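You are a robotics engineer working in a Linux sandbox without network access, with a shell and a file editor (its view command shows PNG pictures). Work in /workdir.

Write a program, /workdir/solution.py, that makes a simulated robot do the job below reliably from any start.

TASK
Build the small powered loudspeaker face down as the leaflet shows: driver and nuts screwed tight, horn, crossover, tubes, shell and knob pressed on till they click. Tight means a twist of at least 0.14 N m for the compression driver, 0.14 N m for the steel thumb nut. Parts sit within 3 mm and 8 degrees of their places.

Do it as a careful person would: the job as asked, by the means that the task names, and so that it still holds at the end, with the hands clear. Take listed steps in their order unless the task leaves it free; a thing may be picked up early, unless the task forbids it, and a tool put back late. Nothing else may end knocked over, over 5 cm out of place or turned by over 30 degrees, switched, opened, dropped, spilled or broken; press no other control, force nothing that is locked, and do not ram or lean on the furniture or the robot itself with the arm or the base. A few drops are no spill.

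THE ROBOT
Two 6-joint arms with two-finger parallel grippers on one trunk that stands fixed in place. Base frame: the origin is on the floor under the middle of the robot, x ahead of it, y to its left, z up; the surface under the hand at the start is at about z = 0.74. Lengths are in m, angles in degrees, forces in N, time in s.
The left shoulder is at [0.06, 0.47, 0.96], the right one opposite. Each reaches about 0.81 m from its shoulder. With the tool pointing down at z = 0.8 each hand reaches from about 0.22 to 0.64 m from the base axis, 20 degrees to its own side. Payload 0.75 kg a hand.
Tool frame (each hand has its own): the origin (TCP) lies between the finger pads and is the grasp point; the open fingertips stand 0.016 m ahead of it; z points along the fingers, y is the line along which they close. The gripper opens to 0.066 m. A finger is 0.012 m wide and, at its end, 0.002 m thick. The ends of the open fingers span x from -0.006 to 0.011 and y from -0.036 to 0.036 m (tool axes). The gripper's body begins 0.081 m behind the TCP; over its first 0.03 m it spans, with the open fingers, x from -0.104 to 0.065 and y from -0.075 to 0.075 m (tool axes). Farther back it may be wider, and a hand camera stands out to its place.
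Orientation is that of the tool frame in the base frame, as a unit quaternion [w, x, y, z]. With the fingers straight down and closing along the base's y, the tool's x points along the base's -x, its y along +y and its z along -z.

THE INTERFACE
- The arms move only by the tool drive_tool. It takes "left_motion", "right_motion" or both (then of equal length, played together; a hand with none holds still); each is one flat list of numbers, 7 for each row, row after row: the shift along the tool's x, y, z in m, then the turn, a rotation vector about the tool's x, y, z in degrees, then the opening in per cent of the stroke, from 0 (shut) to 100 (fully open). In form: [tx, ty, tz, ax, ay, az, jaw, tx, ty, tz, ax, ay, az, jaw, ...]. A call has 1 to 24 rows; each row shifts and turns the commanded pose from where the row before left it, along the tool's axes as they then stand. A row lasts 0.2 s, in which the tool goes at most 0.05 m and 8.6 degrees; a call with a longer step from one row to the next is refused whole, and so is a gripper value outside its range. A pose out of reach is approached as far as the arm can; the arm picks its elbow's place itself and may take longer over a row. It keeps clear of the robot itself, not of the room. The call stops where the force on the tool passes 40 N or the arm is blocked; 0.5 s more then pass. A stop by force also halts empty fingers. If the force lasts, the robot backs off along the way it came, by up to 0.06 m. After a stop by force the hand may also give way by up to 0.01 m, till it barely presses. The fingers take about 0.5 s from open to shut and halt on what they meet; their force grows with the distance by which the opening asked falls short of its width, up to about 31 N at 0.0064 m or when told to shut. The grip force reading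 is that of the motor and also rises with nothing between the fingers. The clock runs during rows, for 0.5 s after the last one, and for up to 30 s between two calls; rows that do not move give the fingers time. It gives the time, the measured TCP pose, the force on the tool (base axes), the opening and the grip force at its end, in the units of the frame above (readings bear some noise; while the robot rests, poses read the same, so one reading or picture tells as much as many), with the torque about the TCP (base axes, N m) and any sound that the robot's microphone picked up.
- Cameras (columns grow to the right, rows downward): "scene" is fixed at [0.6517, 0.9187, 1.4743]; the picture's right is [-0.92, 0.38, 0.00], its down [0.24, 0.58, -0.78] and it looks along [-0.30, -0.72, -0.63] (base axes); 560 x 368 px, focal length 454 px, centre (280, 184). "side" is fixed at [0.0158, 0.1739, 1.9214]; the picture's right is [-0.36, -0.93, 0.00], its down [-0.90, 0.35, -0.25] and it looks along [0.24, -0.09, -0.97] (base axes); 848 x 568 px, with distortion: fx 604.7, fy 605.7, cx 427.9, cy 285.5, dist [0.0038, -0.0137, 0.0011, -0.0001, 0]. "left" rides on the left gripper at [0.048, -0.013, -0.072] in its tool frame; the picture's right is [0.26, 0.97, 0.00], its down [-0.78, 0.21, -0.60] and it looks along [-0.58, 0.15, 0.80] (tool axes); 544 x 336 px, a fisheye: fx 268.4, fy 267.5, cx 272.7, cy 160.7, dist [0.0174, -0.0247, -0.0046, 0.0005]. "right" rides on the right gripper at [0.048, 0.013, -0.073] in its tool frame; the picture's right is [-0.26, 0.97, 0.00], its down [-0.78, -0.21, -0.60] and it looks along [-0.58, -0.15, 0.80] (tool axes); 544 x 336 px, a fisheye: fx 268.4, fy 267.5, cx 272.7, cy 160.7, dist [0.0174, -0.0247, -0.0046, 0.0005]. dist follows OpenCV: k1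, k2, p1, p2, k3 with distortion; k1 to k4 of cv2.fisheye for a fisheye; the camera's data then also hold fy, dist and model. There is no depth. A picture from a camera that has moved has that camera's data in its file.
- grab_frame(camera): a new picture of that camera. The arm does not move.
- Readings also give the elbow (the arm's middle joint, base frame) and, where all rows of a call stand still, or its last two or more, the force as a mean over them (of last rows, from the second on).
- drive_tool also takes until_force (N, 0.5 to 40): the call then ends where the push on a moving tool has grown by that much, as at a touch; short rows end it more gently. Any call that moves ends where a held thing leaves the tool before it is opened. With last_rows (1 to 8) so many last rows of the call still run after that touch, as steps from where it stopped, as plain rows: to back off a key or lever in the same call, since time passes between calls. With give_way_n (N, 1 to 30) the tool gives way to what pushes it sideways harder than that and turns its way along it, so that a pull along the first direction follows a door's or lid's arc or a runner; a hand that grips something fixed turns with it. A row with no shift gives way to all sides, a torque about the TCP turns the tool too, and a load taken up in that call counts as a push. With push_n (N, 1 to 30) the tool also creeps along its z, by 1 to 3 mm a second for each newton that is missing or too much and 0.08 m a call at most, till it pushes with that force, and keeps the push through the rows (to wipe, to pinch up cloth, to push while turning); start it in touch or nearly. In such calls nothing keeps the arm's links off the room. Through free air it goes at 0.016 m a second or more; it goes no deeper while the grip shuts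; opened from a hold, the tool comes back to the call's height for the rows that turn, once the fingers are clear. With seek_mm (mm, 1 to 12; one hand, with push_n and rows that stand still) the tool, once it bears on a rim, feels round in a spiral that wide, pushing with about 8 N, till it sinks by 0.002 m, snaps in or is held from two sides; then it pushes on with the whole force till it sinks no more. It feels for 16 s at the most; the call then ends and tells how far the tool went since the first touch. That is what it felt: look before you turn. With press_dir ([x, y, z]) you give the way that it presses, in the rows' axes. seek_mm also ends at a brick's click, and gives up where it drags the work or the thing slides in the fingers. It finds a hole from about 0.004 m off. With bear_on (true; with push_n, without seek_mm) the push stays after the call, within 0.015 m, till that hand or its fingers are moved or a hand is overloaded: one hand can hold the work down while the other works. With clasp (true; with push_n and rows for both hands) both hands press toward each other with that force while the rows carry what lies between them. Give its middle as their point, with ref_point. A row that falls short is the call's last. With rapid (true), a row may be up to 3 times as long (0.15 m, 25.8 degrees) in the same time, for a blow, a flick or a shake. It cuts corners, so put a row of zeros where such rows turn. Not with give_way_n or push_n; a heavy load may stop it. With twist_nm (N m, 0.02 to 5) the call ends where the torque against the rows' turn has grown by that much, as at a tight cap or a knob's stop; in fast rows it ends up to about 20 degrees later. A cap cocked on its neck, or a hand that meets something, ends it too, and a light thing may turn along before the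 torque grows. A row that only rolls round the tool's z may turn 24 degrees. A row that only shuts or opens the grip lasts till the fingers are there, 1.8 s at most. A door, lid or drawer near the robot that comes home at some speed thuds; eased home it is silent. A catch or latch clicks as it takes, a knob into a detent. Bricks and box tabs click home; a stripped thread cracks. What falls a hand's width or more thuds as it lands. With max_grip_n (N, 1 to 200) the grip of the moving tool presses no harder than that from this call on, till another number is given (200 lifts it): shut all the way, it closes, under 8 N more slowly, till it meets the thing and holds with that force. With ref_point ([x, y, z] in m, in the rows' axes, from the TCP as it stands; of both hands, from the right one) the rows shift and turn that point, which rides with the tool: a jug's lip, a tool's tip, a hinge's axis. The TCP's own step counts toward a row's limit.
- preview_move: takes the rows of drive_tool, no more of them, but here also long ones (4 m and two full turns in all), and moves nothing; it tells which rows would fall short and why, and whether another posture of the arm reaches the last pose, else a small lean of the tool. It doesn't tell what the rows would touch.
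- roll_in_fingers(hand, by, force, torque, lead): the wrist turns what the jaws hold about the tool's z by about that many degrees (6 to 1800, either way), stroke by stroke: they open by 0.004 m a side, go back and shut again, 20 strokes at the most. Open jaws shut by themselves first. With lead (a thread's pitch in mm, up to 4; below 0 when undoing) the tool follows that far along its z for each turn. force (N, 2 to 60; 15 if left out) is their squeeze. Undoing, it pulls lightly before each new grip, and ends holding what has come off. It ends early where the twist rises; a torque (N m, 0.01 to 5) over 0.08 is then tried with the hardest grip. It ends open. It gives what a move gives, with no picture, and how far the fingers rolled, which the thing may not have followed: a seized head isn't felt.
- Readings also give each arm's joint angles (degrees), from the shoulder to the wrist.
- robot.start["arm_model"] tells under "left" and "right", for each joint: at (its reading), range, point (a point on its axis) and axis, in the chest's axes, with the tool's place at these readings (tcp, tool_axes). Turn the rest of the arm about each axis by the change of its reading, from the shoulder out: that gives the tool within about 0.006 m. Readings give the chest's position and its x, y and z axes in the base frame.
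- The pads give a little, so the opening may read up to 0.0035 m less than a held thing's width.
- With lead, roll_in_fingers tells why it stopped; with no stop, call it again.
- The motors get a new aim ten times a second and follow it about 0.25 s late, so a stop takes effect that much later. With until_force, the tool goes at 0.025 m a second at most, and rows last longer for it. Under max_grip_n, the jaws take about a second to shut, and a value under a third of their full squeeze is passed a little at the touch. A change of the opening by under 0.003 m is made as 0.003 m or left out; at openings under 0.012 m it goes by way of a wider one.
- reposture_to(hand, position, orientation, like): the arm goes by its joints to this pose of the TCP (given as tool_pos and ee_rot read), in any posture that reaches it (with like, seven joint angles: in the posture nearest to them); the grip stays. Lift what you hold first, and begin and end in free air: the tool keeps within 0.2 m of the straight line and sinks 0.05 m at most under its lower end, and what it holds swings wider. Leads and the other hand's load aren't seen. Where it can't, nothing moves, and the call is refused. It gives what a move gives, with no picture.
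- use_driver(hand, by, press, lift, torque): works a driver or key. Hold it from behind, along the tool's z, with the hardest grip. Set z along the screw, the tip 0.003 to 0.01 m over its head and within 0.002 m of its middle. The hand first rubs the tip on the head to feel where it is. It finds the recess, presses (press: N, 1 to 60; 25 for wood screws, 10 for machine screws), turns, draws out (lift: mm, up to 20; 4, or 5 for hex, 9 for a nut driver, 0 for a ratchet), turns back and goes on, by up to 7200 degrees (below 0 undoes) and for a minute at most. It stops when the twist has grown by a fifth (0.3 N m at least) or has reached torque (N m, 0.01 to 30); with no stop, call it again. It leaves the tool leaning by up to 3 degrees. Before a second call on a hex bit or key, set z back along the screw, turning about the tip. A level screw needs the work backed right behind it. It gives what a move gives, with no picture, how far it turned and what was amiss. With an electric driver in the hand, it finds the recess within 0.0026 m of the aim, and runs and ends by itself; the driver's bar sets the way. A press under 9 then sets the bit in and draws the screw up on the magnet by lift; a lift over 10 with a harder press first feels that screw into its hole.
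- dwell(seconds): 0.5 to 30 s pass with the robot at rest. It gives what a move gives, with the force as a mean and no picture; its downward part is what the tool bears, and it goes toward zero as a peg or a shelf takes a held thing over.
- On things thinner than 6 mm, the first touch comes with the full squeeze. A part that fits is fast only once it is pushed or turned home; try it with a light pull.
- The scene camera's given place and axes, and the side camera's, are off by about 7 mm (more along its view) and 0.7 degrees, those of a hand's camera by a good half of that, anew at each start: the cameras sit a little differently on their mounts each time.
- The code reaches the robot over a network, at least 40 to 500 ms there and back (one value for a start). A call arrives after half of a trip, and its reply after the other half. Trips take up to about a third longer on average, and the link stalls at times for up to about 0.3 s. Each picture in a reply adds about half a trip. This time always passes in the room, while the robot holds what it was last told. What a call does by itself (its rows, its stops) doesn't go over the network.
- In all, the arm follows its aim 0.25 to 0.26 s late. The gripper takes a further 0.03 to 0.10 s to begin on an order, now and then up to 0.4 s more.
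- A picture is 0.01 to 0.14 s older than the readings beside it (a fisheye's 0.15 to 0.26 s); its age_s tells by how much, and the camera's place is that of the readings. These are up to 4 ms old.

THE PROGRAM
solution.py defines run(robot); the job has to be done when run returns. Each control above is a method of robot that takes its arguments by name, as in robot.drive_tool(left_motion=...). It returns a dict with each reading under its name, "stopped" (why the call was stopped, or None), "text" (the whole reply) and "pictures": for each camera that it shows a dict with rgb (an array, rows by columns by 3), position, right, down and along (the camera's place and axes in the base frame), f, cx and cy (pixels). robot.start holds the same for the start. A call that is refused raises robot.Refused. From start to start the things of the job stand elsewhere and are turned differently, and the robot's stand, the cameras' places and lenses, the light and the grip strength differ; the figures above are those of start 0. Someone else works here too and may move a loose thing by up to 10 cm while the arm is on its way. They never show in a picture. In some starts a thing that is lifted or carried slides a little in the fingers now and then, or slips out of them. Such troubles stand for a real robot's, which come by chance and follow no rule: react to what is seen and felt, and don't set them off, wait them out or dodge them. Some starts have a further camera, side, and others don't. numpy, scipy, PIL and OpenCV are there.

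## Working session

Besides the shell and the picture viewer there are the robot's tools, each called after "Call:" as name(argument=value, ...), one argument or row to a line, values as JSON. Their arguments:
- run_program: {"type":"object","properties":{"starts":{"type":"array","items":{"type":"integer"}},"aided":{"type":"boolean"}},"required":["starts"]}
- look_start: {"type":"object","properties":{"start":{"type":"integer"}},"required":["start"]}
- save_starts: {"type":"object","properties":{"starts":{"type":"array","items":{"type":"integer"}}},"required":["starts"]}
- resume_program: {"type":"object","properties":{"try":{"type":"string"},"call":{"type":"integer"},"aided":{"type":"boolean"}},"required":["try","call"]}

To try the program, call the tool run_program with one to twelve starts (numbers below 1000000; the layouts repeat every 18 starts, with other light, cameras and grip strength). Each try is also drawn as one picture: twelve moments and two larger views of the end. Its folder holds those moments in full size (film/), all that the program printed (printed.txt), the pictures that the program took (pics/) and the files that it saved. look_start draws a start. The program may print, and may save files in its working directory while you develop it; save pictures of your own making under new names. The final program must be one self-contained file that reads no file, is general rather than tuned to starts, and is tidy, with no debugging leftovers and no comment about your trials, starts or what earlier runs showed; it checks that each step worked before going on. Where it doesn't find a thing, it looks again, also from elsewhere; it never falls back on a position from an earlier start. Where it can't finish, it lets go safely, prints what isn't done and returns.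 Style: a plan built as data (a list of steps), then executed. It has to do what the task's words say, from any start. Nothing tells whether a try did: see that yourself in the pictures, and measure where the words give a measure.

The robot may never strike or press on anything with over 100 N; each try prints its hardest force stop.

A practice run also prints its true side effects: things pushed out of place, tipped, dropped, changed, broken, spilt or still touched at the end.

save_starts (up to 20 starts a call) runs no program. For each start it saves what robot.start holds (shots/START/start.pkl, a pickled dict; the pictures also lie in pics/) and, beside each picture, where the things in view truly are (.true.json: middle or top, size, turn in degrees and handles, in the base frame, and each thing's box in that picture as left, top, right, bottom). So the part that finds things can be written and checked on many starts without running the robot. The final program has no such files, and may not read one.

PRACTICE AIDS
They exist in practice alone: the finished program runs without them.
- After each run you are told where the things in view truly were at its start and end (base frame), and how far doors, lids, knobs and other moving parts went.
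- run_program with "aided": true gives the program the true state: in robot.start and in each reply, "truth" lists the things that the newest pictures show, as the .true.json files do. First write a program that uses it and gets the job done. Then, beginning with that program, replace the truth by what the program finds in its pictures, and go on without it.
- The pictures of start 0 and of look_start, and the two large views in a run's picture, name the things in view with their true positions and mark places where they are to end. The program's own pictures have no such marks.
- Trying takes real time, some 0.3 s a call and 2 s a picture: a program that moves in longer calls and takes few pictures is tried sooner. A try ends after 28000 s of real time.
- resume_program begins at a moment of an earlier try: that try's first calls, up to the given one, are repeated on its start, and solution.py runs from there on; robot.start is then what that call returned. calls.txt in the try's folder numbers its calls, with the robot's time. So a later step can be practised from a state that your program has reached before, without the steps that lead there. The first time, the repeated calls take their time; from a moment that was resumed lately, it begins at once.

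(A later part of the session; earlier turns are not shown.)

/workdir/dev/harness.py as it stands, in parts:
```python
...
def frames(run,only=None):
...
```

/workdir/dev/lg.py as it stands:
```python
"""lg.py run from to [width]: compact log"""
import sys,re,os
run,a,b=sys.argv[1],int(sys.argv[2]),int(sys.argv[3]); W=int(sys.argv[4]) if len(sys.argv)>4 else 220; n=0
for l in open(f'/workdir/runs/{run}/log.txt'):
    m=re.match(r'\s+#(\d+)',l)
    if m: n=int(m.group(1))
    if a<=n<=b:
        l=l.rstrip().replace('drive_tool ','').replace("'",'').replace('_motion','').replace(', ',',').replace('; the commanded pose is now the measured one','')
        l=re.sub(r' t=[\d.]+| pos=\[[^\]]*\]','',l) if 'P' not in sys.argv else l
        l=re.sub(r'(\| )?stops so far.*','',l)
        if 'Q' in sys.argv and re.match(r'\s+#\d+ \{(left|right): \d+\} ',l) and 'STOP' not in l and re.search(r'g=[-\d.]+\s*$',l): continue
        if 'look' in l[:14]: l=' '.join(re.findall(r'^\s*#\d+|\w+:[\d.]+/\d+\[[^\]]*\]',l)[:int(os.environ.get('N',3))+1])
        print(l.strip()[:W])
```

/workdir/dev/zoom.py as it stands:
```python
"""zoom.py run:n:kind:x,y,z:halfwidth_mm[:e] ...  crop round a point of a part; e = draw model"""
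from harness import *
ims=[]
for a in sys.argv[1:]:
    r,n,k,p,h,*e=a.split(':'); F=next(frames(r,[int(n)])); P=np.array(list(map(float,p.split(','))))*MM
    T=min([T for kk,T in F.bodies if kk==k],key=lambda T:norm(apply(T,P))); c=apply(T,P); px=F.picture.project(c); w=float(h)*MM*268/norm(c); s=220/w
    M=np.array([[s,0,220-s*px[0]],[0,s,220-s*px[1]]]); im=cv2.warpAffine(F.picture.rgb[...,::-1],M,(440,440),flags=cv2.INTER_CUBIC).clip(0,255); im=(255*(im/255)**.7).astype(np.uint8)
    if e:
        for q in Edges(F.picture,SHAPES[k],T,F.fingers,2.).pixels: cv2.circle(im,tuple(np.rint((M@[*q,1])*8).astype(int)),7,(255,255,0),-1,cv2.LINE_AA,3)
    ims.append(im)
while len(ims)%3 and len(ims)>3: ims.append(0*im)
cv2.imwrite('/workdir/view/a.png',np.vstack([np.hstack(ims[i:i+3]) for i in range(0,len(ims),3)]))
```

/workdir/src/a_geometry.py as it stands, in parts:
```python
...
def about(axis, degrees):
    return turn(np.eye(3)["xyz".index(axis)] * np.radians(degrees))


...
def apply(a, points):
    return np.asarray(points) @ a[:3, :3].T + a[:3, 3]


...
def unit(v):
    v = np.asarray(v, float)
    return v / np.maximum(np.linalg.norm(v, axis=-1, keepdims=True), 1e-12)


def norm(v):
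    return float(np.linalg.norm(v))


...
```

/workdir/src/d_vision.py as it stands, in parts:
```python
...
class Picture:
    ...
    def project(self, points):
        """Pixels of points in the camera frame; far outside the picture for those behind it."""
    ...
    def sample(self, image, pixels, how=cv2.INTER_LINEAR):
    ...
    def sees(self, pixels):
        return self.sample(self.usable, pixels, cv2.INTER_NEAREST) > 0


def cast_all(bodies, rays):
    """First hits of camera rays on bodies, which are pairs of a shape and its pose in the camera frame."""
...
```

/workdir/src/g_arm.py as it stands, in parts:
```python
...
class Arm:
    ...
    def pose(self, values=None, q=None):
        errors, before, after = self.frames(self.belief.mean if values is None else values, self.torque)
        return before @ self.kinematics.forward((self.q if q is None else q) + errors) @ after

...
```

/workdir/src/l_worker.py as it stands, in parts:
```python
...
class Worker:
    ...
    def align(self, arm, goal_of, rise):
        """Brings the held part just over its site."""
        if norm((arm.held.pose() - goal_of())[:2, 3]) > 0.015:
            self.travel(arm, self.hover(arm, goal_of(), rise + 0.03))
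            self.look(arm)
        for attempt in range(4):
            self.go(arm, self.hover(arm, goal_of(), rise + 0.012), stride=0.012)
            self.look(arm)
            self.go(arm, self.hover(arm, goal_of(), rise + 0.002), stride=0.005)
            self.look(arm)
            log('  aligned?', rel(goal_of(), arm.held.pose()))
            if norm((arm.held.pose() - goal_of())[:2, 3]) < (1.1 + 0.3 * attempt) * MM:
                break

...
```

```bash
cd /workdir; for s in 0 4; do python3 dev/lg.py 015_start$s 50 500 170 Q | grep -i "carry\|entered\|pushed\|seated\|rolled\|STOP\|screwed\|heard\|let_go" | sed 's/ tilt 0.0//g; s/rolled \([0-9]*\)\.[0-9]* \([0-9]*\)\.[0-9]* \(......\).*/rolled \1 \2 \3/' | grep -v "rolled 3[12]"; echo; done
```

```text
let_go: held vs anchor [ 0.   0.   0.9 -0.3  0.   0.1]
let_go: held vs anchor [ 0.   0.   1.4 -0.   0.3 -0. ]
carry Leg(right tube tilt 10 from (217.7,-80.7,753.0) yaw 45.7 tilt 90.0 to (257.4,-466.3,753.0) yaw 70.0 tilt 90.0 cost 14.4 last=False)
let_go: held vs anchor [ 0.   1.5  0.   0.2 -0.1 -0.1]
carry Leg(right tube tilt 42 from (257.3,-466.0,753.0) yaw 70.2 tilt 90.0 to (440.0,-34.7,759.5) yaw -155.1 cost 8.3 last=True)
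entered? [-0.4  0.9  1.5 -0.5 -0.2 -0.2]
pushed 8.0 [-1.2  0.4  1.2  0.2  0.1 -0.1]
pushed 13.0 [-1.2  0.4  1.1  0.3  0.2  0.1]
#121 {right: 5} F=[-0.8,-2.3,16.5] M=[0.01,0.29,0.07] w=0.0258 g=31.1  heard: snap
pushed 17.0 [-1.   0.5  0.1  0.5  0.2  0.1]
let_go: held vs anchor [-0.1  1.   0.4  0.4 -0.1 -0.2]
seated [-0.1  0.1 -0.5  1.5 -0.2 -0. ]
carry Leg(right tube tilt 42 from (342.2,-172.0,753.0) yaw 52.7 tilt 90.0 to (314.2,-55.7,814.6) yaw 65.0 tilt 179.9 cost 12.6 last=True)
entered? [ 0.2 -0.7 -2.  -1.2 -0.1 -0.1]
pushed 8.0 [ 0.   1.1 -1.7  0.5 -0.  -0. ]
pushed 13.0 [ 0.4  0.9 -1.5  0.6 -0.1  0.2]
pushed 17.0 [ 0.4  0.8 -1.4  0.6 -0.1  0.2]
pushed 21.0 [ 0.5  0.9 -1.4  0.6 -0.1  0.2]
pushed 25.0 [ 0.5  0.9 -1.3  0.6 -0.1  0.2]
pushed 29.0 [ 0.2  1.  -0.6  0.5 -0.   0.2]
pushed 33.0 [ 0.3  0.8  1.8  0.2 -0.   0.3]
let_go: held vs anchor [-0.4  0.3 -0.8 -0.  -0.5  0.2]
seated [-0.5  0.4 -0.8 -0.2  0.3  0. ]
carry Leg(left shell tilt 0 from (436.2,443.5,740.3) yaw 119.8 tilt 0.1 to (359.8,53.4,759.6) yaw -79.7 tilt 0.1 cost 0.0 last=True)
entered? [ 0.5 -0.5  1.8 -0.1  0.  -0.1]
pushed 8.0 [ 1.   0.2  1.8  0.1 -0.3 -0. ]
pushed 13.0 [ 1.   0.4  1.7  0.3 -0.3 -0. ]
pushed 17.0 [ 1.   0.3  1.5  0.3 -0.3 -0. ]
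pushed 21.0 [ 1.2  0.4  1.5  0.4 -0.4 -0. ]
pushed 25.0 [ 0.9  0.4  1.5  0.4 -0.2 -0. ]
pushed 29.0 [ 0.9  0.4  1.5  0.4 -0.2 -0. ]
pushed 33.0 [ 0.9  0.4  1.5  0.4 -0.2 -0. ]
let_go: held vs anchor [ 0.2  0.2  1.5  0.4  0.  -0. ]
seated [-0.1 -0.1  1.3 -0.1 -0.3 -0.1]
carry Leg(right amplifier tilt 24 from (428.1,-381.6,740.1) yaw 10.9 tilt 0.1 to (360.6,53.9,841.1) yaw -79.7 tilt 0.4 cost 4.6 last=True)
entered? [ 1.8 -1.2  5.3 -0.2 -0.3 -0.1]
pushed 3.0 [-0.3  0.6  2.4  0.2  0.2  0. ]
let_go: held vs anchor [ 0.5  0.6  2.5  0.2  0.1 -0. ]
seated [ 0.   0.7  2.4  0.2  0.2 -0.1]
carry Leg(left nut tilt 8 from (233.0,337.6,740.0) yaw 60.0 to (347.0,130.4,855.7) yaw -34.8 tilt 0.3 cost 0.3 last=True)
entered? [ 0.3 -0.6  7.8  0.2 -0.1  0.2]
pushed 3.0 [ 0.5 -0.6  7.6  0.1 -0.2 -0. ]
let_go: held vs anchor [ 0.4 -0.7  2.3 -0.  -0.1  0.1]
seated [ 0.1 -0.1  7.   0.1 -0.2  0. ]
#306 {left: 20,twist_nm: 0.1} F=[-0.3,-0.2,0.2] M=[-0.03,-0.02,-0.07] w=0.0189 g=15.2 STOP stopped in row 18 (left hand): the torque grew by the amount asked
rolled 268 2183 0.0979
#314 {left: 24,twist_nm: 0.25} F=[-0.3,0.4,0.9] M=[-0.03,-0.03,0.08] w=0.0187 g=30.9 STOP stopped in row 9 (left hand): the torque grew by the amount asked
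rolled 15 2198 0.0981
#319 {left: 24,twist_nm: 0.25} F=[-0.7,-0.3,0.9] M=[-0.04,-0.05,-0.02] w=0.0186 g=31.2 STOP stopped in row 8 (left hand): the torque grew by the amount asked
rolled 13 2212 0.0982
screwed [ 0.4  0.1  3.   0.4  0.2 45. ]
carry Leg(left knob tilt 8 from (294.5,286.4,739.7) yaw -30.0 to (393.7,23.5,859.0) yaw 55.2 tilt 0.2 cost 0.3 last=True)
entered? [-1.4 -0.9  9.8  0.3 -1.3 -0.2]
entered? [-0.6 -0.9  9.9 -0.4  0.1  0. ]
entered? [-1.  -1.4  8.8 -0.5 -0.4  0.1]
entered? [-0.1  0.4  2.8 -0.1  0.  -0.3]
pushed 8.0 [ 0.3 -0.1  1.9  0.1 -0.4  0.2]
pushed 13.0 [ 0.5 -0.4  1.7  0.1 -0.5  0.2]
pushed 17.0 [ 0.5 -0.5  1.4  0.1 -0.5  0.2]
pushed 21.0 [ 0.4 -0.5  0.8  0.1 -0.4  0.2]
#380 {left: 5} F=[-2.0,3.2,20.4] M=[-0.11,-0.04,0.0] w=0.0206 g=30.8  heard: snap
pushed 25.0 [ 0.4 -0.1 -1.2  0.4 -0.5  0.4]
let_go: held vs anchor [ 0.9  1.4 -0.4  2.5 -2.2  0.3]
seated [ 0.7  1.3  0.4 -0.3  0.3 -0. ]

let_go: held vs anchor [ 0.   0.  -0.2  0.3  0.2 -0.3]
let_go: held vs anchor [0.  0.  0.8 0.3 0.1 0. ]
carry Leg(right tube tilt 50 from (312.3,-385.8,753.0) yaw 45.7 tilt 90.0 to (467.9,29.6,759.5) yaw 124.7 cost 7.7 last=True)
entered? [-0.1 -0.5  1.5 -0.1 -0.1 -0.1]
pushed 8.0 [ 0.2 -0.9  1.5 -0.1 -0.4 -0.6]
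pushed 13.0 [ 0.2 -0.8  1.4  0.1 -0.5 -0.4]
pushed 17.0 [ 0.1 -0.7  1.3  0.1 -0.2 -0.3]
#110 {right: 5} F=[-1.9,0.6,19.1] M=[-0.02,-0.03,-0.04] w=0.0259 g=33.5  heard: snap
pushed 21.0 [-0.1 -0.6  0.4  0.1 -0.1 -0.5]
let_go: held vs anchor [ 0.1 -0.   0.4  0.2 -0.1 -0.3]
seated [-0.2  0.   0.4  0.3  0.3  0. ]
carry Leg(right tube tilt 42 from (270.7,-246.1,753.0) yaw 77.6 tilt 90.0 to (347.7,-13.5,759.5) yaw -130.0 tilt 0.1 cost 8.4 last=True)
entered? [-1.   0.7  1.8  0.3  1.2 -0.3]
pushed 8.0 [-1.   0.9  1.4  0.5  0.2 -0.1]
pushed 13.0 [-1.2  0.8  1.4  0.4  0.2 -0.2]
#138 {right: 5} F=[-3.5,-4.9,17.8] M=[0.05,0.1,-0.01] w=0.0251 g=32.4  heard: snap
pushed 17.0 [-0.8  0.8  0.4  0.2  0.2  0.1]
let_go: held vs anchor [-0.8  0.9  0.9  0.4  0.3  0.3]
seated [-0.   0.3  0.3  0.6  0.3  0. ]
carry Leg(left shell tilt 0 from (471.2,498.6,740.1) yaw 77.4 tilt 0.1 to (373.7,102.5,759.6) yaw -70.0 tilt 0.1 cost 0.0 last=True)
entered? [ 0.2 -0.9  1.9  0.1  0.1  0.2]
pushed 8.0 [ 0.6 -0.8  1.7 -0.  -0.2  0.2]
pushed 13.0 [ 0.5 -0.6  1.6  0.1 -0.1  0.1]
pushed 17.0 [ 0.4 -0.3  1.4  0.1 -0.1  0.1]
pushed 21.0 [ 0.4 -0.5  0.9  0.1 -0.1  0.1]
pushed 25.0 [ 0.4 -0.5  0.9  0.1 -0.1  0.1]
pushed 29.0 [ 0.4 -0.5  0.9  0.1 -0.1  0.1]
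pushed 33.0 [ 0.4 -0.5  0.8  0.1 -0.1  0.1]
let_go: held vs anchor [-0.1 -0.2  1.6  0.5 -0.  -0. ]
seated [-0.4 -0.2  1.6  0.1 -0.3 -0.4]
carry Leg(right amplifier tilt 0 from (536.8,-316.8,739.9) yaw 164.5 to (505.0,-375.0,740.0) yaw 45.0 cost 12.3 last=False)
let_go: held vs anchor [ 0.   0.   0.8 -0.  -0.1  0.3]
carry Leg(right amplifier tilt 40 from (504.5,-374.3,740.0) yaw 45.3 to (373.9,103.4,841.3) yaw -69.9 tilt 0.3 cost 8.1 last=True)
entered? [ 1.7 -1.4  4.1 -0.4 -0.7  0.1]
pushed 3.0 [-0.7  1.1  2.   0.3  0.   0.2]
let_go: held vs anchor [-0.4  0.8  2.   0.3  0.   0.1]
seated [-0.6  0.6  2.   0.5  0.1  0. ]
carry Leg(left nut tilt 0 from (596.2,344.2,740.0) yaw -60.0 to (348.0,175.8,856.1) yaw 35.0 tilt 0.2 cost 0.1 last=True)
entered? [-0.1  0.1  7.5  0.1 -0.1 -0.1]
pushed 3.0 [-0.  -0.   7.3  0.1 -0.  -0.1]
let_go: held vs anchor [-0.2  0.1  2.   0.1 -0.1 -0. ]
seated [-0.3 -0.5  6.9  0.2 -0.3  0. ]
#312 {left: 21,twist_nm: 0.1} F=[0.2,0.1,-0.5] M=[-0.04,-0.04,-0.2] w=0.0189 g=14.8 STOP stopped in row 20 (left hand): the torque grew by the amount asked
rolled 297 2269 0.0975
#318 {left: 24,twist_nm: 0.25} F=[0.4,0.1,-0.6] M=[-0.09,-0.15,0.05] w=0.0186 g=33.1 STOP stopped in row 21 (left hand): the torque grew by the amount asked
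rolled 39 2309 0.0976
#326 {left: 24,twist_nm: 0.25} F=[-0.2,-0.3,0.1] M=[-0.04,-0.1,0.01] w=0.0192 g=32.7 STOP stopped in row 5 (left hand): the torque grew by the amount asked
rolled 6 2316 0.0977
screwed [  0.7  -0.1   2.5   0.1   0.1 105. ]
carry Leg(left knob tilt 0 from (308.6,345.8,739.9) yaw 15.0 to (409.3,80.7,859.2) yaw -84.6 tilt 0.2 cost 0.1 last=True)
entered? [-0.8 -0.3  1.   0.5  0.1 -0. ]
pushed 8.0 [-0.7  0.1  0.5 -0.3 -0.1  0.2]
pushed 13.0 [-0.5  0.4  0.1 -0.3 -0.1  0.2]
pushed 17.0 [-0.3  0.5 -0.1 -0.3 -0.1  0.2]
#353 {left: 5} F=[-1.2,1.8,19.1] M=[0.18,0.02,0.0] w=0.0211 g=32.4  heard: snap
pushed 21.0 [-0.7  0.5 -0.9 -0.4  0.   0.2]
let_go: held vs anchor [-0.9 -0.5 -0.2 -0.1 -0.1  0.1]
seated [-0.7 -0.8 -0.9  0.2 -0.4  0. ]
```

View /workdir/runs/015_start0/film.png

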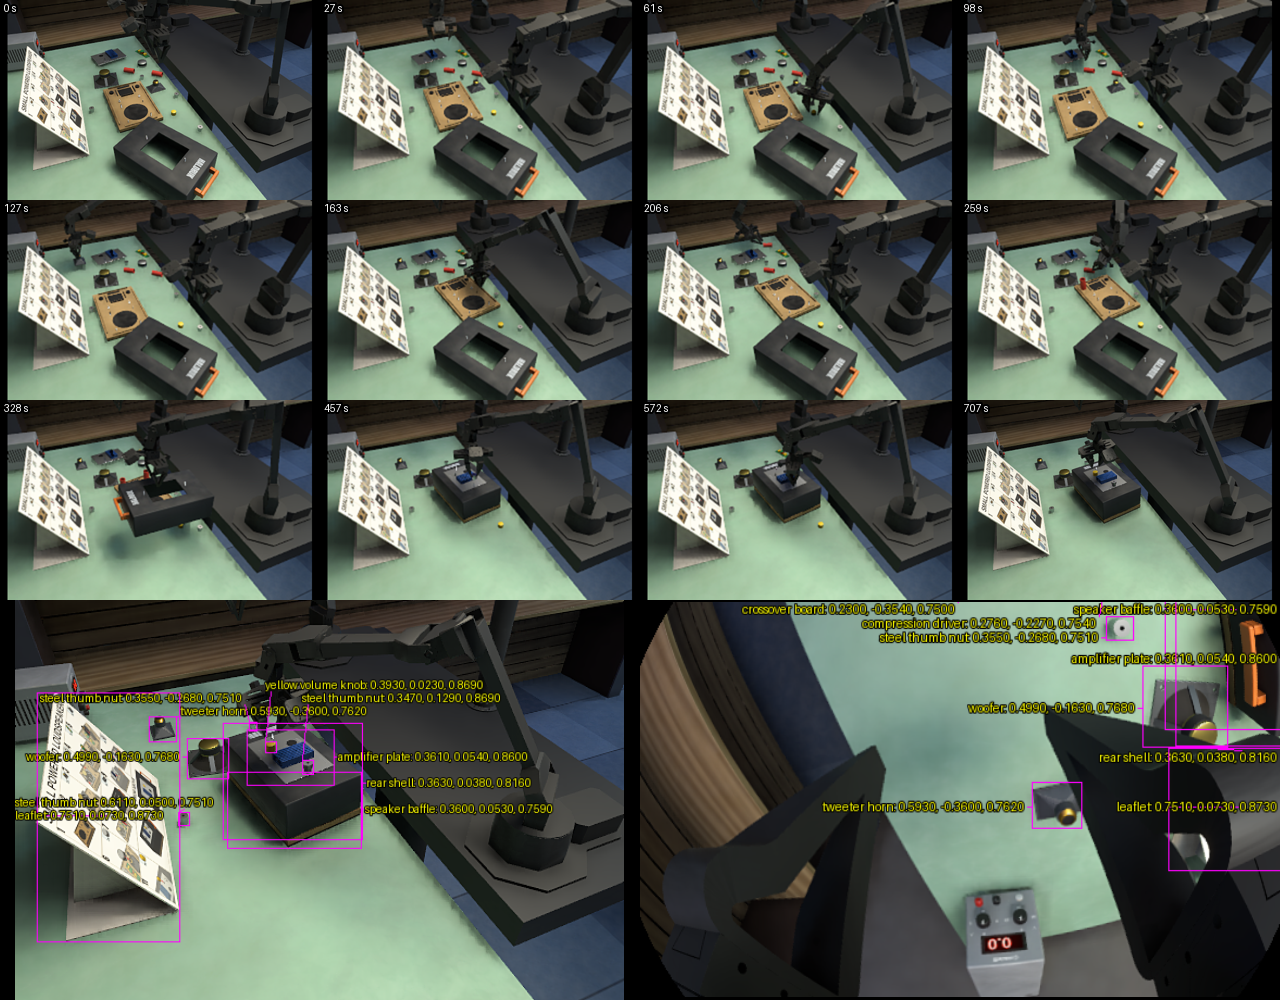

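```bash
cd /workdir; grep -n CHECKP runs/015_start0/log.txt | cut -d: -f2 | tr '\n' ' '; grep -n CHECKP runs/015_start4/log.txt | cut -d: -f2| tr '\n' ' '; echo; N=2 python3 dev/lg.py 015_start0 146 200 200 | grep -v "^pushed\|aligned"; N=2 python3 dev/lg.py 015_start4 158 176 200 | grep -v "^pushed\|aligned"
```

```text
CHECKPOINT 15 calibrated CHECKPOINT 79 station CHECKPOINT 126 first port tube CHECKPOINT 159 second port tube CHECKPOINT 192 rear shell CHECKPOINT 220 amplifier plate CHECKPOINT 251 first plate nut CHECKPOINT 322 first plate nut tight CHECKPOINT 385 volume knob CHECKPOINT 15 calibrated CHECKPOINT 77 station CHECKPOINT 115 first port tube CHECKPOINT 143 second port tube CHECKPOINT 176 rear shell CHECKPOINT 229 amplifier plate CHECKPOINT 262 first plate nut CHECKPOINT 329 first plate nut tight CHECKPOINT 358 volume knob 
#146 {right: 5} F=[-1.1,-2.8,3.2] M=[0.02,0.06,-0.03] w=0.0258 g=30.8
#147 {right: 3} F=[-1.0,-1.3,4.4] M=[-0.16,0.04,0.0] w=0.0258 g=31.3
#148 {right: 5} F=[-0.8,-1.4,11.0] M=[-0.1,0.12,0.05] w=0.0258 g=30.6
#149 {right: 5} F=[-0.7,-0.8,14.3] M=[-0.03,0.13,0.09] w=0.0258 g=31.6
#150 {right: 5} F=[-2.7,-2.3,18.2] M=[0.03,0.11,-0.05] w=0.0258 g=31.1
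#151 {right: 5} F=[-1.9,-0.8,21.0] M=[0.08,0.1,-0.01] w=0.0258 g=31.0
#152 {right: 5} F=[-0.9,-1.3,23.6] M=[0.12,0.2,0.07] w=0.0258 g=30.7
#153 {right: 5} F=[-1.4,-0.7,23.3] M=[0.17,0.23,0.05] w=0.0259 g=30.9
#154 {right: 5} F=[-1.2,0.7,24.5] M=[0.12,0.19,0.04] w=0.0259 g=30.4
#155 {right: 5} F=[1.7,2.6,0.8] M=[0.08,-0.1,-0.1] w=0.0258 g=30.8
#156 tube:0.60/143[-0,-0,-0 tilt 180/180] baff:0.67/437[-1,0,-0,0d]
let_go: held vs anchor [-0.4  0.3 -0.8 -0.  -0.5  0.2]
#157 {right: 1,max_grip_n: 200} F=[-0.3,0.4,0.7] M=[-0.03,-0.07,0.01] w=0.0378 g=0.1
#158 {right: 6} F=[-0.1,0.0,-1.7] M=[0.03,-0.01,-0.02] w=0.0378 g=0.1
#159 baff:0.71/499[-0,0,-0,0d] tube:0.71/126[1,-0,1 tilt 180/180]
seated [-0.5  0.4 -0.8 -0.2  0.3  0. ]
CHECKPOINT 159 second port tube
fit _
carry Leg(left shell tilt 0 from (436.2,443.5,740.3) yaw 119.8 tilt 0.1 to (359.8,53.4,759.6) yaw -79.7 tilt 0.1 cost 0.0 last=True)
#160 {right: 16} F=[0.3,0.0,-1.2] M=[0.06,-0.02,0.0] w=0.0378 g=0.2
#161 {left: 24} F=[-3.0,-0.8,-0.1] M=[0.05,0.03,-0.03] w=0.0654 g=0.1
#162 shel:0.61/487[0,3,0,-0d] knob:0.71/10[-1,0,0]
#163 {left: 5} F=[-0.4,0.6,0.6] M=[-0.04,0.02,-0.01] w=0.0654 g=0.0
#164 shel:0.52/735[0,3,0,-0d] nut:0.91/13[-0,1,0]
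#165 {left: 6} F=[0.2,0.4,1.9] M=[0.02,0.06,0.02] w=0.0654 g=0.1
#166 {left: 1,max_grip_n: 200} F=[-0.4,0.3,6.1] M=[0.25,-0.27,0.0] w=0.0432 g=30.4
#167 {left: 5} F=[-1.3,-0.1,-7.2] M=[0.13,-0.4,0.03] w=0.0432 g=31.4
#168 shel:0.61/552[0,2,1,-0d tilt 1/1]
seat left rear shell (-0.0,0.0,19.4) yaw -0.0 tilt 0.0
#169 {left: 24} F=[-2.2,2.1,-6.6] M=[-0.42,-0.03,0.03] w=0.0432 g=31.1
#170 {left: 19} F=[-0.3,-0.1,-4.4] M=[-0.04,0.41,0.02] w=0.0432 g=31.5
#171 shel:0.85/524[0,0,1,-0d tilt 1/1] baff:0.62/225[0,0,-0,0d]
#172 {left: 4} F=[0.7,-0.6,-4.5] M=[-0.07,0.48,0.06] w=0.0432 g=31.2
#173 shel:0.83/526[0,0,0,0d tilt 0/1] baff:0.60/220[0,0,-0,0d]
#174 {left: 5} F=[-0.6,-1.5,-4.3] M=[-0.02,0.4,0.02] w=0.0432 g=31.5
#175 shel:0.68/522[0,0,0,0d tilt 0/0] baff:0.57/231[0,0,-0,0d]
#176 {left: 6} F=[-0.8,0.9,2.3] M=[0.01,0.64,0.02] w=0.0432 g=31.4
#177 {left: 5} F=[-0.8,1.2,6.3] M=[-0.01,0.51,0.1] w=0.0432 g=30.9
#178 shel:0.77/369[0,-0,0,0d tilt 0/0] baff:0.68/254[1,1,-0,0d]
entered? [ 0.5 -0.5  1.8 -0.1  0.  -0.1]
#179 {left: 5} F=[0.4,-0.3,4.9] M=[0.16,0.67,0.11] w=0.0432 g=31.5
#180 {left: 3} F=[0.1,0.7,7.0] M=[0.21,0.65,0.04] w=0.0432 g=30.7
#181 {left: 5} F=[-0.6,0.1,12.8] M=[0.27,0.24,0.13] w=0.0432 g=31.3
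#182 {left: 5} F=[-2.0,0.5,14.5] M=[0.22,0.12,0.16] w=0.0432 g=31.1
#183 {left: 5} F=[-2.5,1.8,16.0] M=[-0.18,0.12,0.07] w=0.0432 g=30.8
#184 {left: 5} F=[-2.9,2.1,18.6] M=[-0.08,-0.03,0.05] w=0.0432 g=30.7
#185 {left: 5} F=[-2.1,1.2,21.4] M=[-0.06,0.05,0.08] w=0.0432 g=31.1
#186 {left: 5} F=[-2.4,1.9,24.6] M=[-0.14,0.27,0.05] w=0.0432 g=31.4
#187 {left: 5} F=[-1.8,0.4,28.1] M=[0.15,0.41,0.01] w=0.0432 g=31.0
#188 {left: 5} F=[-0.8,0.7,6.3] M=[-0.04,0.47,0.0] w=0.0432 g=31.3
#189 shel:0.76/369[-0,-0,0,0d tilt 0/1] baff:0.71/254[0,0,-0,0d]
let_go: held vs anchor [ 0.2  0.2  1.5  0.4  0.  -0. ]
#190 {left: 1,max_grip_n: 200} F=[-0.6,0.0,0.9] M=[0.0,0.02,0.04] w=0.0573 g=0.1
#191 {left: 6} F=[1.0,-1.5,-0.9] M=[0.06,0.03,-0.04] w=0.0573 g=0.1
#192 baff:0.73/296[1,0,-0,0d] shel:0.79/462[0,0,-0,0d]
seated [-0.1 -0.1  1.3 -0.1 -0.3 -0.1]
CHECKPOINT 192 rear shell
fit _
carry Leg(right amplifier tilt 24 from (428.1,-381.6,740.1) yaw 10.9 tilt 0.1 to (360.6,53.9,841.1) yaw -79.7 tilt 0.4 cost 4.6 last=True)
#193 {left: 17} F=[0.1,0.3,-2.4] M=[0.04,-0.02,0.01] w=0.0573 g=0.0
#194 {right: 17} F=[-1.5,-0.3,0.8] M=[-0.03,0.01,0.06] w=0.0618 g=0.0
#195 ampl:0.72/185[0,-0,7,-0d] horn:0.77/128[1,-0,1,-0d]
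#196 {right: 5} F=[1.2,-0.6,0.5] M=[0.02,0.0,0.03] w=0.0618 g=0.0
#197 ampl:0.74/222[0,-0,7,-0d] horn:0.75/45[1,-0,1,-0d]
#198 {right: 6} F=[0.7,-0.6,0.7] M=[0.01,0.05,-0.03] w=0.0618 g=0.0
#199 {right: 1,max_grip_n: 200} F=[1.6,-2.0,5.9] M=[-0.21,0.31,0.07] w=0.0435 g=31.0
#200 {right: 5} F=[0.3,0.5,-3.1] M=[0.01,0.05,0.04] w=0.0435 g=30.7
#158 {left: 5} F=[0.6,-1.0,-5.0] M=[-0.09,0.38,-0.01] w=0.0432 g=33.3
#159 shel:0.77/545[-0,-0,-0,-0d tilt 0/0] baff:0.67/222[-0,-0,-0,0d]
#160 {left: 6} F=[-0.6,1.2,3.0] M=[-0.17,0.51,0.04] w=0.0429 g=32.6
#161 {left: 5} F=[-1.4,0.9,7.9] M=[0.18,0.52,0.23] w=0.0429 g=32.2
#162 shel:0.75/391[0,0,0,0d tilt 0/0] baff:0.68/251[1,0,-0,0d]
entered? [ 0.2 -0.9  1.9  0.1  0.1  0.2]
#163 {left: 5} F=[0.1,1.7,4.7] M=[-0.09,0.56,0.1] w=0.0429 g=32.9
#164 {left: 3} F=[-1.3,0.8,6.3] M=[0.01,0.64,0.09] w=0.0429 g=33.3
#165 {left: 5} F=[-0.9,1.0,9.6] M=[-0.09,0.3,0.13] w=0.0429 g=32.9
#166 {left: 5} F=[-0.8,-0.4,12.8] M=[-0.07,0.16,0.16] w=0.0429 g=32.7
#167 {left: 5} F=[-1.4,-0.7,13.9] M=[0.0,0.09,0.2] w=0.0429 g=32.8
#168 {left: 5} F=[-2.0,0.3,18.1] M=[-0.08,0.08,0.15] w=0.0429 g=33.0
#169 {left: 5} F=[-2.0,1.7,21.5] M=[-0.07,0.15,0.09] w=0.0429 g=32.6
#170 {left: 5} F=[-2.1,0.5,22.9] M=[-0.04,0.2,0.06] w=0.0429 g=32.7
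#171 {left: 5} F=[-1.3,0.6,26.5] M=[-0.04,0.36,0.09] w=0.0429 g=32.8
#172 {left: 5} F=[-0.6,0.4,7.0] M=[-0.01,0.36,-0.02] w=0.0429 g=32.9
#173 shel:0.76/386[1,-0,0,0d tilt 1/1] baff:0.69/252[1,0,-0,1d]
let_go: held vs anchor [-0.1 -0.2  1.6  0.5 -0.  -0. ]
#174 {left: 1,max_grip_n: 200} F=[-0.3,0.3,0.7] M=[0.01,0.05,0.0] w=0.057 g=0.1
#175 {left: 6} F=[0.8,0.9,-1.1] M=[-0.01,-0.02,-0.05] w=0.057 g=0.0
#176 baff:0.75/332[1,-0,-0,0d] shel:0.81/442[-1,-0,0,0d]
seated [-0.4 -0.2  1.6  0.1 -0.3 -0.4]
CHECKPOINT 176 rear shell
fit _
carry Leg(right amplifier tilt 0 from (536.8,-316.8,739.9) yaw 164.5 tilt 0.0 to (505.0,-375.0,740.0) yaw 45.0 tilt 0.0 cost 12.3 last=False)
```

```bash
cd /workdir; N=4 python3 dev/lg.py 015_start8 44 53 200 | head -16;  N=3 python3 dev/lg.py 015_start10 68 78 200 | head -16; grep -h "aligned" runs/015_start[04]/log.txt | awk '{printf "%s ", $0}' | sed 's/aligned? //g' | cut -c1-2200
```

```text
#44 {left: 16} F=[-0.4,-1.5,-1.0] M=[-0.03,0.0,0.01] w=0.0655 g=0.0
#45 {right: 15} F=[-1.4,-1.0,0.5] M=[0.0,0.01,-0.04] w=0.044 g=0.0
#46 baff:0.86/581[-0,0,-0,0d] ampl:0.74/61[0,-1,7,-0d] woof:0.84/142[0,-1,-0,-0d] horn:0.79/115[-0,-0,1,0d]
#47 {right: 5} F=[0.1,0.3,0.4] M=[-0.02,0.02,0.02] w=0.044 g=0.0
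#48 baff:0.84/417[-0,0,-0,0d] woof:0.86/102[0,-1,-0,-0d] horn:0.82/155[-0,-0,1,0d] tube:0.01/143[-48,-14,-0]
#49 {right: 6} F=[-0.1,-0.4,0.8] M=[-0.03,0.0,-0.04] w=0.044 g=0.0
#50 {right: 2} F=[1.4,1.0,-1.4] M=[0.01,-0.03,-0.02] w=0.044 g=0.1
#51 {right: 2} F=[1.5,0.7,-1.5] M=[-0.03,-0.02,0.0] w=0.044 g=0.1
#52 {right: 1,max_grip_n: 200} F=[0.6,0.7,-0.3] M=[0.04,-0.05,-0.02] w=0.0 g=22.9
og(f{_n},.join(brief(v) for v in a)); return _f(self,*a,**k)
~~^^^^^^^^^^^^^
File "/workdir/src/l_worker.py",line 121,in carry
self.take(leg)
~~~~~~~~~^^^^^
File "/workdir/src/l_worker.py",line 88,in take
raise Trouble(f"the fingers did not close on the {thing.kind}")
#68 {right: 6} F=[0.2,0.5,-0.9] M=[0.0,-0.02,0.06] w=0.0642 g=0.1
#69 ampl:0.79/127[0,-1,7,-0d] woof:0.88/181[-0,-1,-0,-0d] cros:0.85/27[-1,-1,0,-0d]
carry Leg(right woofer tilt 8 from (488.8,-158.9,739.9) yaw -101.1 tilt 0.0 to (565.0,-195.0,740.0) yaw 120.0 tilt 0.0 cost 7.3 last=False)
#70 {right: 24} F=[-2.9,-3.0,-0.3] M=[0.01,-0.06,-0.03] w=0.0642 g=0.1
#71 {right: 3} F=[-4.4,-2.2,-0.4] M=[0.01,-0.01,-0.04] w=0.0642 g=0.1
#72 baff:0.71/710[0,0,-0,0d] woof:0.80/319[-0,-1,-0,-0d] ampl:0.86/97[0,-1,7,-0d]
#73 {right: 5} F=[0.4,-0.4,0.7] M=[-0.05,0.01,-0.02] w=0.0642 g=0.1
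#74 woof:0.82/456[-0,-1,-0,-0d] baff:0.72/637[0,0,-0,0d] ampl:0.86/109[-0,-1,7,0d]
#75 {right: 6} F=[0.8,-0.6,0.4] M=[-0.01,0.01,-0.01] w=0.0642 g=0.0
#76 {right: 1,max_grip_n: 200} F=[2.3,0.3,2.9] M=[-0.33,0.01,-0.05] w=0.0534 g=32.7
#77 {right: 5} F=[3.0,1.6,-1.7] M=[-0.02,-0.02,0.06] w=0.0 g=17.0 STOP stopped in row 5 (right hand): the held thing left the tool
o(arm,arm.kinematics.within(lifted(arm.pose(),0.03)),stride=0.015)
~~~~~~~^^^^^^^^^^^^^^^^^^^^^^^^^^^^^^^^^^^^^^^^^^^^^^^^^^^^^^^^^^^^^^^^^^^^
File "/workdir/src/l_worker.py",line 56,in go
raise Trouble(f"the arm was stopped: {reply[stopped]}")
lib.Trouble: the arm was stopped: stopped in row 5 (right hand): the held thing left the tool
  [-0.5 -0.7  9.5 -0.1 -0.3  0.3]   [ 0.9 -0.3 -8.8 -0.   0.3  0.3]   [-0.3 -0.7  8.9 -0.   0.1  0.1]   [ 0.5  1.  21.7  0.2 -0.   0.1]   [ 0.5  0.5 17.8  0.1 -0.1  0. ]   [0.8 1.  8.5 0.2 0.1 0.3]   [-1.2 -0.1 10.4 -0.1  0.4  0.1]   [-0.6 -0.1 10.1 -0.3 -0.  -0.3]   [ 0.6 -0.2  9.8 -0.1 -0.2  0. ]   [-0.4 -0.  10.   0.2  0.1  0.2]   [-0.7  1.4  7.8  0.4  0.2 -0. ]   [-0.1  1.1  6.1  0.4 -0.2 -0.2]   [-0.2 -0.4  9.6 -0.3 -0.2  0.4]   [ 0.4 -0.5  8.3 -0.1 -0.  -0. ]   [-0.8  1.8 22.2  0.3  0.1 -0. ]   [ 1.7 -1.2 16.2 -0.2 -0.7 -0.2]   [ 1.1 -1.2 19.  -0.2 -0.2 -0. ]   [ 1.3  0.2 17.   0.1 -0.2  0. ]   [-0.4 -0.6 17.3 -0.3 -0.1  0. ]   [-0.5  0.9 10.1  0.1 -0.3 -0.1] 
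```

```bash
cd /workdir; N=2 python3 dev/lg.py 015_start0 138 156 200 P | grep "^#" | cut -c1-130; cd dev; python3 zoom.py 015_start0:126:tube:0,0,28:50 015_start0:159:tube:0,0,28:50 015_start0:131:tube:0,0,28:50 015_start0:98:tube:0,0,28:50 015_start4:82:tube:0,0,28:50 015_start4:120:tube:0,0,28:50 2>&1 | tail -3; python3 - <<'E'
from harness import *
for n in (126,159,192):
    F=next(frames('015_start0',[n]))
    for t in F.truth:
        if t['name'] in('red port tube','rear shell'): print(n,t)
E
```

```text
#138 tube:0.69/143[1,-1,1 tilt 180/179] baff:0.64/375[0,1,-0,0d]
#139 t=273.8 {right: 4} pos=[0.3175,-0.0623,0.8223] F=[-0.4,-0.6,0.7] M=[-0.04,0.03,0.01] w=0.0258 g=31.3
#140 tube:0.71/143[0,0,1 tilt 180/180] baff:0.61/405[0,0,-0,0d]
#141 t=276.1 {right: 5} pos=[0.3196,-0.0609,0.812] F=[0.4,-0.1,1.0] M=[-0.02,0.03,0.03] w=0.0258 g=30.9
#142 tube:0.63/143[0,-0,1 tilt 180/179] baff:0.63/371[0,0,-0,0d]
#143 t=278.6 {right: 6} pos=[0.3188,-0.0612,0.8052] F=[-2.1,-3.7,4.2] M=[-0.07,0.03,-0.04] w=0.0258 g=30.5
#144 t=280.3 {right: 5} pos=[0.3189,-0.0611,0.8052] F=[-1.1,-2.4,4.3] M=[-0.08,0.07,0.0] w=0.0258 g=30.7
#145 tube:0.64/143[1,-0,1 tilt 179/179] baff:0.66/453[-0,1,-0,0d]
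#146 t=282.7 {right: 5} pos=[0.3189,-0.0611,0.8052] F=[-1.1,-2.8,3.2] M=[0.02,0.06,-0.03] w=0.0258 g=30.8
#147 t=284.1 {right: 3} pos=[0.3196,-0.0619,0.8049] F=[-1.0,-1.3,4.4] M=[-0.16,0.04,0.0] w=0.0258 g=31.3
#148 t=285.8 {right: 5} pos=[0.3198,-0.0621,0.8049] F=[-0.8,-1.4,11.0] M=[-0.1,0.12,0.05] w=0.0258 g=30.6
#149 t=287.6 {right: 5} pos=[0.3199,-0.0617,0.8047] F=[-0.7,-0.8,14.3] M=[-0.03,0.13,0.09] w=0.0258 g=31.6
#150 t=289.4 {right: 5} pos=[0.3199,-0.0616,0.8046] F=[-2.7,-2.3,18.2] M=[0.03,0.11,-0.05] w=0.0258 g=31.1
#151 t=291.1 {right: 5} pos=[0.32,-0.0616,0.8046] F=[-1.9,-0.8,21.0] M=[0.08,0.1,-0.01] w=0.0258 g=31.0
#152 t=292.9 {right: 5} pos=[0.32,-0.0616,0.8045] F=[-0.9,-1.3,23.6] M=[0.12,0.2,0.07] w=0.0258 g=30.7
#153 t=294.6 {right: 5} pos=[0.3199,-0.0619,0.8038] F=[-1.4,-0.7,23.3] M=[0.17,0.23,0.05] w=0.0259 g=30.9
#154 t=296.4 {right: 5} pos=[0.3199,-0.0617,0.8014] F=[-1.2,0.7,24.5] M=[0.12,0.19,0.04] w=0.0259 g=30.4
#155 t=298.2 {right: 5} pos=[0.3189,-0.0624,0.8012] F=[1.7,2.6,0.8] M=[0.08,-0.1,-0.1] w=0.0258 g=30.8
#156 tube:0.60/143[-0,-0,-0 tilt 180/180] baff:0.67/437[-1,0,-0,0d]
    r,n,k,p,h,*e=a.split(':'); F=next(frames(r,[int(n)])); P=np.array(list(map(float,p.split(','))))*MM
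                                 ~~~~^^^^^^^^^^^^^^^^^^^^
StopIteration
126 {'name': 'red port tube', 'centre': [0.364, -0.188, 0.753], 'size': [0.027, 0.026, 0.055], 'yaw': 53.0, 'tilt': 90, 'foot_top_z': [0.74, 0.766]}
126 {'name': 'red port tube', 'centre': [0.441, -0.034, 0.788], 'size': [0.027, 0.026, 0.055], 'yaw': -155.0, 'tilt': 0, 'foot_top_z': [0.76, 0.815]}
126 {'name': 'rear shell', 'centre': [0.428, 0.454, 0.795], 'size': [0.32, 0.19, 0.11], 'yaw': 120.0, 'tilt': 0, 'foot_top_z': [0.74, 0.85]}
159 {'name': 'red port tube', 'centre': [0.314, -0.057, 0.787], 'size': [0.027, 0.026, 0.055], 'yaw': 41.0, 'tilt': 180, 'foot_top_z': [0.76, 0.815]}
159 {'name': 'red port tube', 'centre': [0.441, -0.034, 0.788], 'size': [0.027, 0.026, 0.055], 'yaw': -155.0, 'tilt': 0, 'foot_top_z': [0.76, 0.815]}
159 {'name': 'rear shell', 'centre': [0.428, 0.454, 0.795], 'size': [0.32, 0.19, 0.11], 'yaw': 120.0, 'tilt': 0, 'foot_top_z': [0.74, 0.85]}
192 {'name': 'red port tube', 'centre': [0.314, -0.057, 0.787], 'size': [0.027, 0.026, 0.055], 'yaw': 41.0, 'tilt': 180, 'foot_top_z': [0.76, 0.815]}
192 {'name': 'red port tube', 'centre': [0.441, -0.034, 0.788], 'size': [0.027, 0.026, 0.055], 'yaw': -155.0, 'tilt': 0, 'foot_top_z': [0.76, 0.815]}
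192 {'name': 'rear shell', 'centre': [0.363, 0.038, 0.816], 'size': [0.32, 0.19, 0.11], 'yaw': -80.0, 'tilt': 0, 'foot_top_z': [0.761, 0.871]}
```

```bash
cd /workdir/dev; python3 - <<'E'
from harness import *
for run,rng in(('015_start0',range(108,160)),('015_start4',range(95,145))):
  for F in frames(run,rng):
    print(F.n,[(t['centre'][2],t['foot_top_z'],t['tilt']) for t in F.truth if t['name']=='red port tube' and t['centre'][2]>.76],end='; ')
  print()
E
python3 zoom.py 015_start0:126:tube:0,0,28:50 015_start0:159:tube:0,0,28:50 015_start0:$(ls ../runs/015_start0/fit | grep jpg | awk -F_ '$1>129{print $1+0; exit}'):tube:0,0,28:50 015_start0:138:tube:0,0,28:50 015_start4:$(ls ../runs/015_start4/fit | grep jpg | awk -F_ '$1>84{print $1+0; exit}'):tube:0,0,28:50 015_start4:$(ls ../runs/015_start4/fit | grep jpg | awk -F_ '$1>118{print $1+0; exit}'):tube:0,0,28:50
```

```text
109 [(0.825, [0.797, 0.852], 1)]; 111 [(0.807, [0.78, 0.835], 0)]; 113 [(0.797, [0.77, 0.825], 1)]; 116 [(0.789, [0.761, 0.817], 1)]; 123 [(0.788, [0.76, 0.815], 0)]; 126 [(0.788, [0.76, 0.815], 0)]; 129 [(0.788, [0.76, 0.815], 0)]; 131 [(0.788, [0.76, 0.815], 0)]; 135 [(0.782, [0.769, 0.796], 90), (0.788, [0.76, 0.815], 0)]; 138 [(0.823, [0.795, 0.851], 179), (0.788, [0.76, 0.815], 0)]; 140 [(0.805, [0.777, 0.832], 180), (0.788, [0.76, 0.815], 0)]; 142 [(0.795, [0.767, 0.822], 179), (0.788, [0.76, 0.815], 0)]; 145 [(0.788, [0.76, 0.816], 179), (0.788, [0.76, 0.815], 0)]; 156 [(0.788, [0.76, 0.815], 180), (0.788, [0.76, 0.815], 0)]; 159 [(0.787, [0.76, 0.815], 180), (0.788, [0.76, 0.815], 0)]; 
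95 [(0.805, [0.777, 0.832], 0)]; 97 [(0.795, [0.767, 0.823], 0)]; 99 [(0.807, [0.78, 0.835], 0)]; 101 [(0.793, [0.766, 0.821], 1)]; 104 [(0.789, [0.761, 0.816], 0)]; 112 [(0.788, [0.76, 0.815], 0)]; 115 [(0.788, [0.76, 0.815], 0)]; 117 [(0.788, [0.76, 0.815], 0)]; 119 [(0.788, [0.76, 0.815], 0)]; 123 [(0.783, [0.769, 0.797], 90), (0.788, [0.76, 0.815], 0)]; 126 [(0.824, [0.797, 0.852], 1), (0.788, [0.76, 0.815], 0)]; 128 [(0.805, [0.778, 0.833], 1), (0.788, [0.76, 0.815], 0)]; 130 [(0.797, [0.769, 0.824], 1), (0.788, [0.76, 0.815], 0)]; 133 [(0.789, [0.761, 0.817], 1), (0.788, [0.76, 0.815], 0)]; 140 [(0.788, [0.76, 0.816], 1), (0.788, [0.76, 0.815], 0)]; 143 [(0.788, [0.76, 0.815], 0), (0.788, [0.76, 0.815], 0)]; 
```

View /workdir/view/a.png

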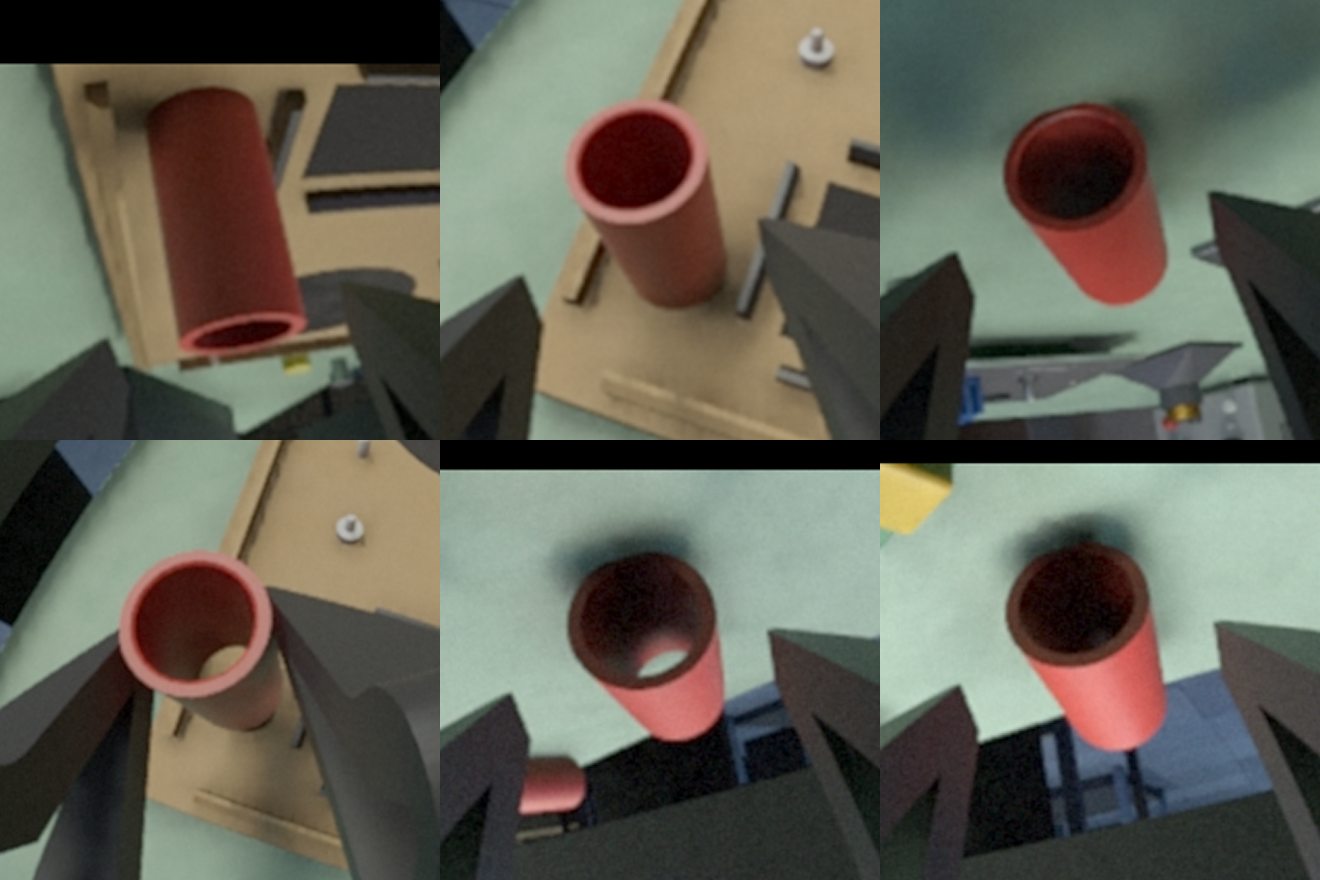

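```bash
cd /workdir/dev; python3 - <<'E'
from harness import *
ims={0:[],1:[]}
for run in ('015_start0','015_start4','015_start8','015_start10','014_start0','014_start3','014_start4','013_start1','013_start2'):
  for F in frames(run):
    for k,T in F.bodies:
        if k!='tube': continue
        for e in (0,1):
            c=apply(T,[0,0,.055*e]); n=T[:3,2]*(1 if e else -1); px=F.picture.project(c); d=norm(c)
            if -n@unit(c)>.6 and d<.2 and F.picture.sees(px+np.array([[0,-25],[0,25],[25,0],[-25,0]])).all() and cast_all(F.fingers,unit(c)[None])[0][0]>d:
                P=T@pose((0,0,.055*e),about('x',0 if e else 180)); X,Y=np.meshgrid(np.arange(-18,18,.2),np.arange(-18,18,.2))
                im=F.picture.sample(F.picture.rgb,F.picture.project(apply(P,np.stack([X,Y,0*X],-1)*MM)),cv2.INTER_CUBIC).clip(0,255)[...,::-1]
                ims[e].append((d,run,F.n,(255*(im/255)**.7).astype(np.uint8)))
rows=[]
for e in(0,1):
    L=sorted(ims[e],key=lambda a:a[0]); L=L[::max(1,len(L)//14)][:14]; print(e,[(round(d,2),r[2:],n) for d,r,n,_ in L])
    L=[a[3] for a in L]+[np.zeros((180,180,3),np.uint8)]*14
    rows+=[np.hstack(L[:7]),np.hstack(L[7:14])]
cv2.imwrite('/workdir/view/a.png',np.vstack(rows))
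E
ls ../runs/00[1-5]*/pics | head -80 | tr '\n' ' '; ls ../view
```

```text
0 [(0.08, '5_start0', 156), (0.08, '5_start0', 142), (0.08, '5_start0', 140), (0.08, '5_start0', 145), (0.08, '5_start0', 138), (0.08, '5_start0', 135), (0.11, '5_start0', 131), (0.12, '5_start0', 159), (0.15, '5_start0', 129), (0.18, '5_start0', 86), (0.18, '5_start0', 189), (0.18, '5_start0', 178), (0.19, '5_start0', 91), (0.19, '5_start0', 175)]
1 [(0.07, '5_start4', 112), (0.07, '5_start4', 93), (0.07, '5_start4', 95), (0.07, '5_start4', 104), (0.07, '5_start4', 97), (0.07, '5_start4', 99), (0.07, '5_start4', 101), (0.07, '5_start4', 90), (0.07, '5_start4', 123), (0.07, '5_start4', 126), (0.07, '5_start4', 140), (0.07, '5_start4', 128), (0.07, '5_start4', 130), (0.07, '5_start4', 133)]
../runs/002_start1/pics: 000_left.json 000_left.png 000_right.json 000_right.png 000_scene.json 000_scene.png 000_side.json 000_side.png  ../runs/003_start1/pics: 000_left.json 000_left.png 000_right.json 000_right.png 000_scene.json 000_scene.png 000_side.json 000_side.png 003_left.json 003_left.png 006_left.json 006_left.png 008_left.json 008_left.png 010_left.json 010_left.png 012_left.json 012_left.png 015_left.json 015_left.png  ../runs/004_start1/pics: 000_left.json 000_left.png 000_right.json 000_right.png 000_scene.json 000_scene.png 000_side.json 000_side.png 005_left.json 005_left.png 007_left.json 007_left.png 009_left.json 009_left.png 013_left.json 013_left.png 015_left.json 015_left.png 017_left.json 017_left.png 021_left.json 021_left.png 023_left.json 023_left.png 025_left.json 025_left.png 030_right.json 030_right.png 033_right.json 033_right.png 035_right.json 035_right.png 038_right.json 038_right.png 041_right.json 041_right.png 043_right.json 043_right.png  ../runs/005_start1/pics: 000_left.json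 000_left.png 000_right.json 000_right.png 000_scene.json 000_scene.png 000_side.json a.png
b.png
c.png
```

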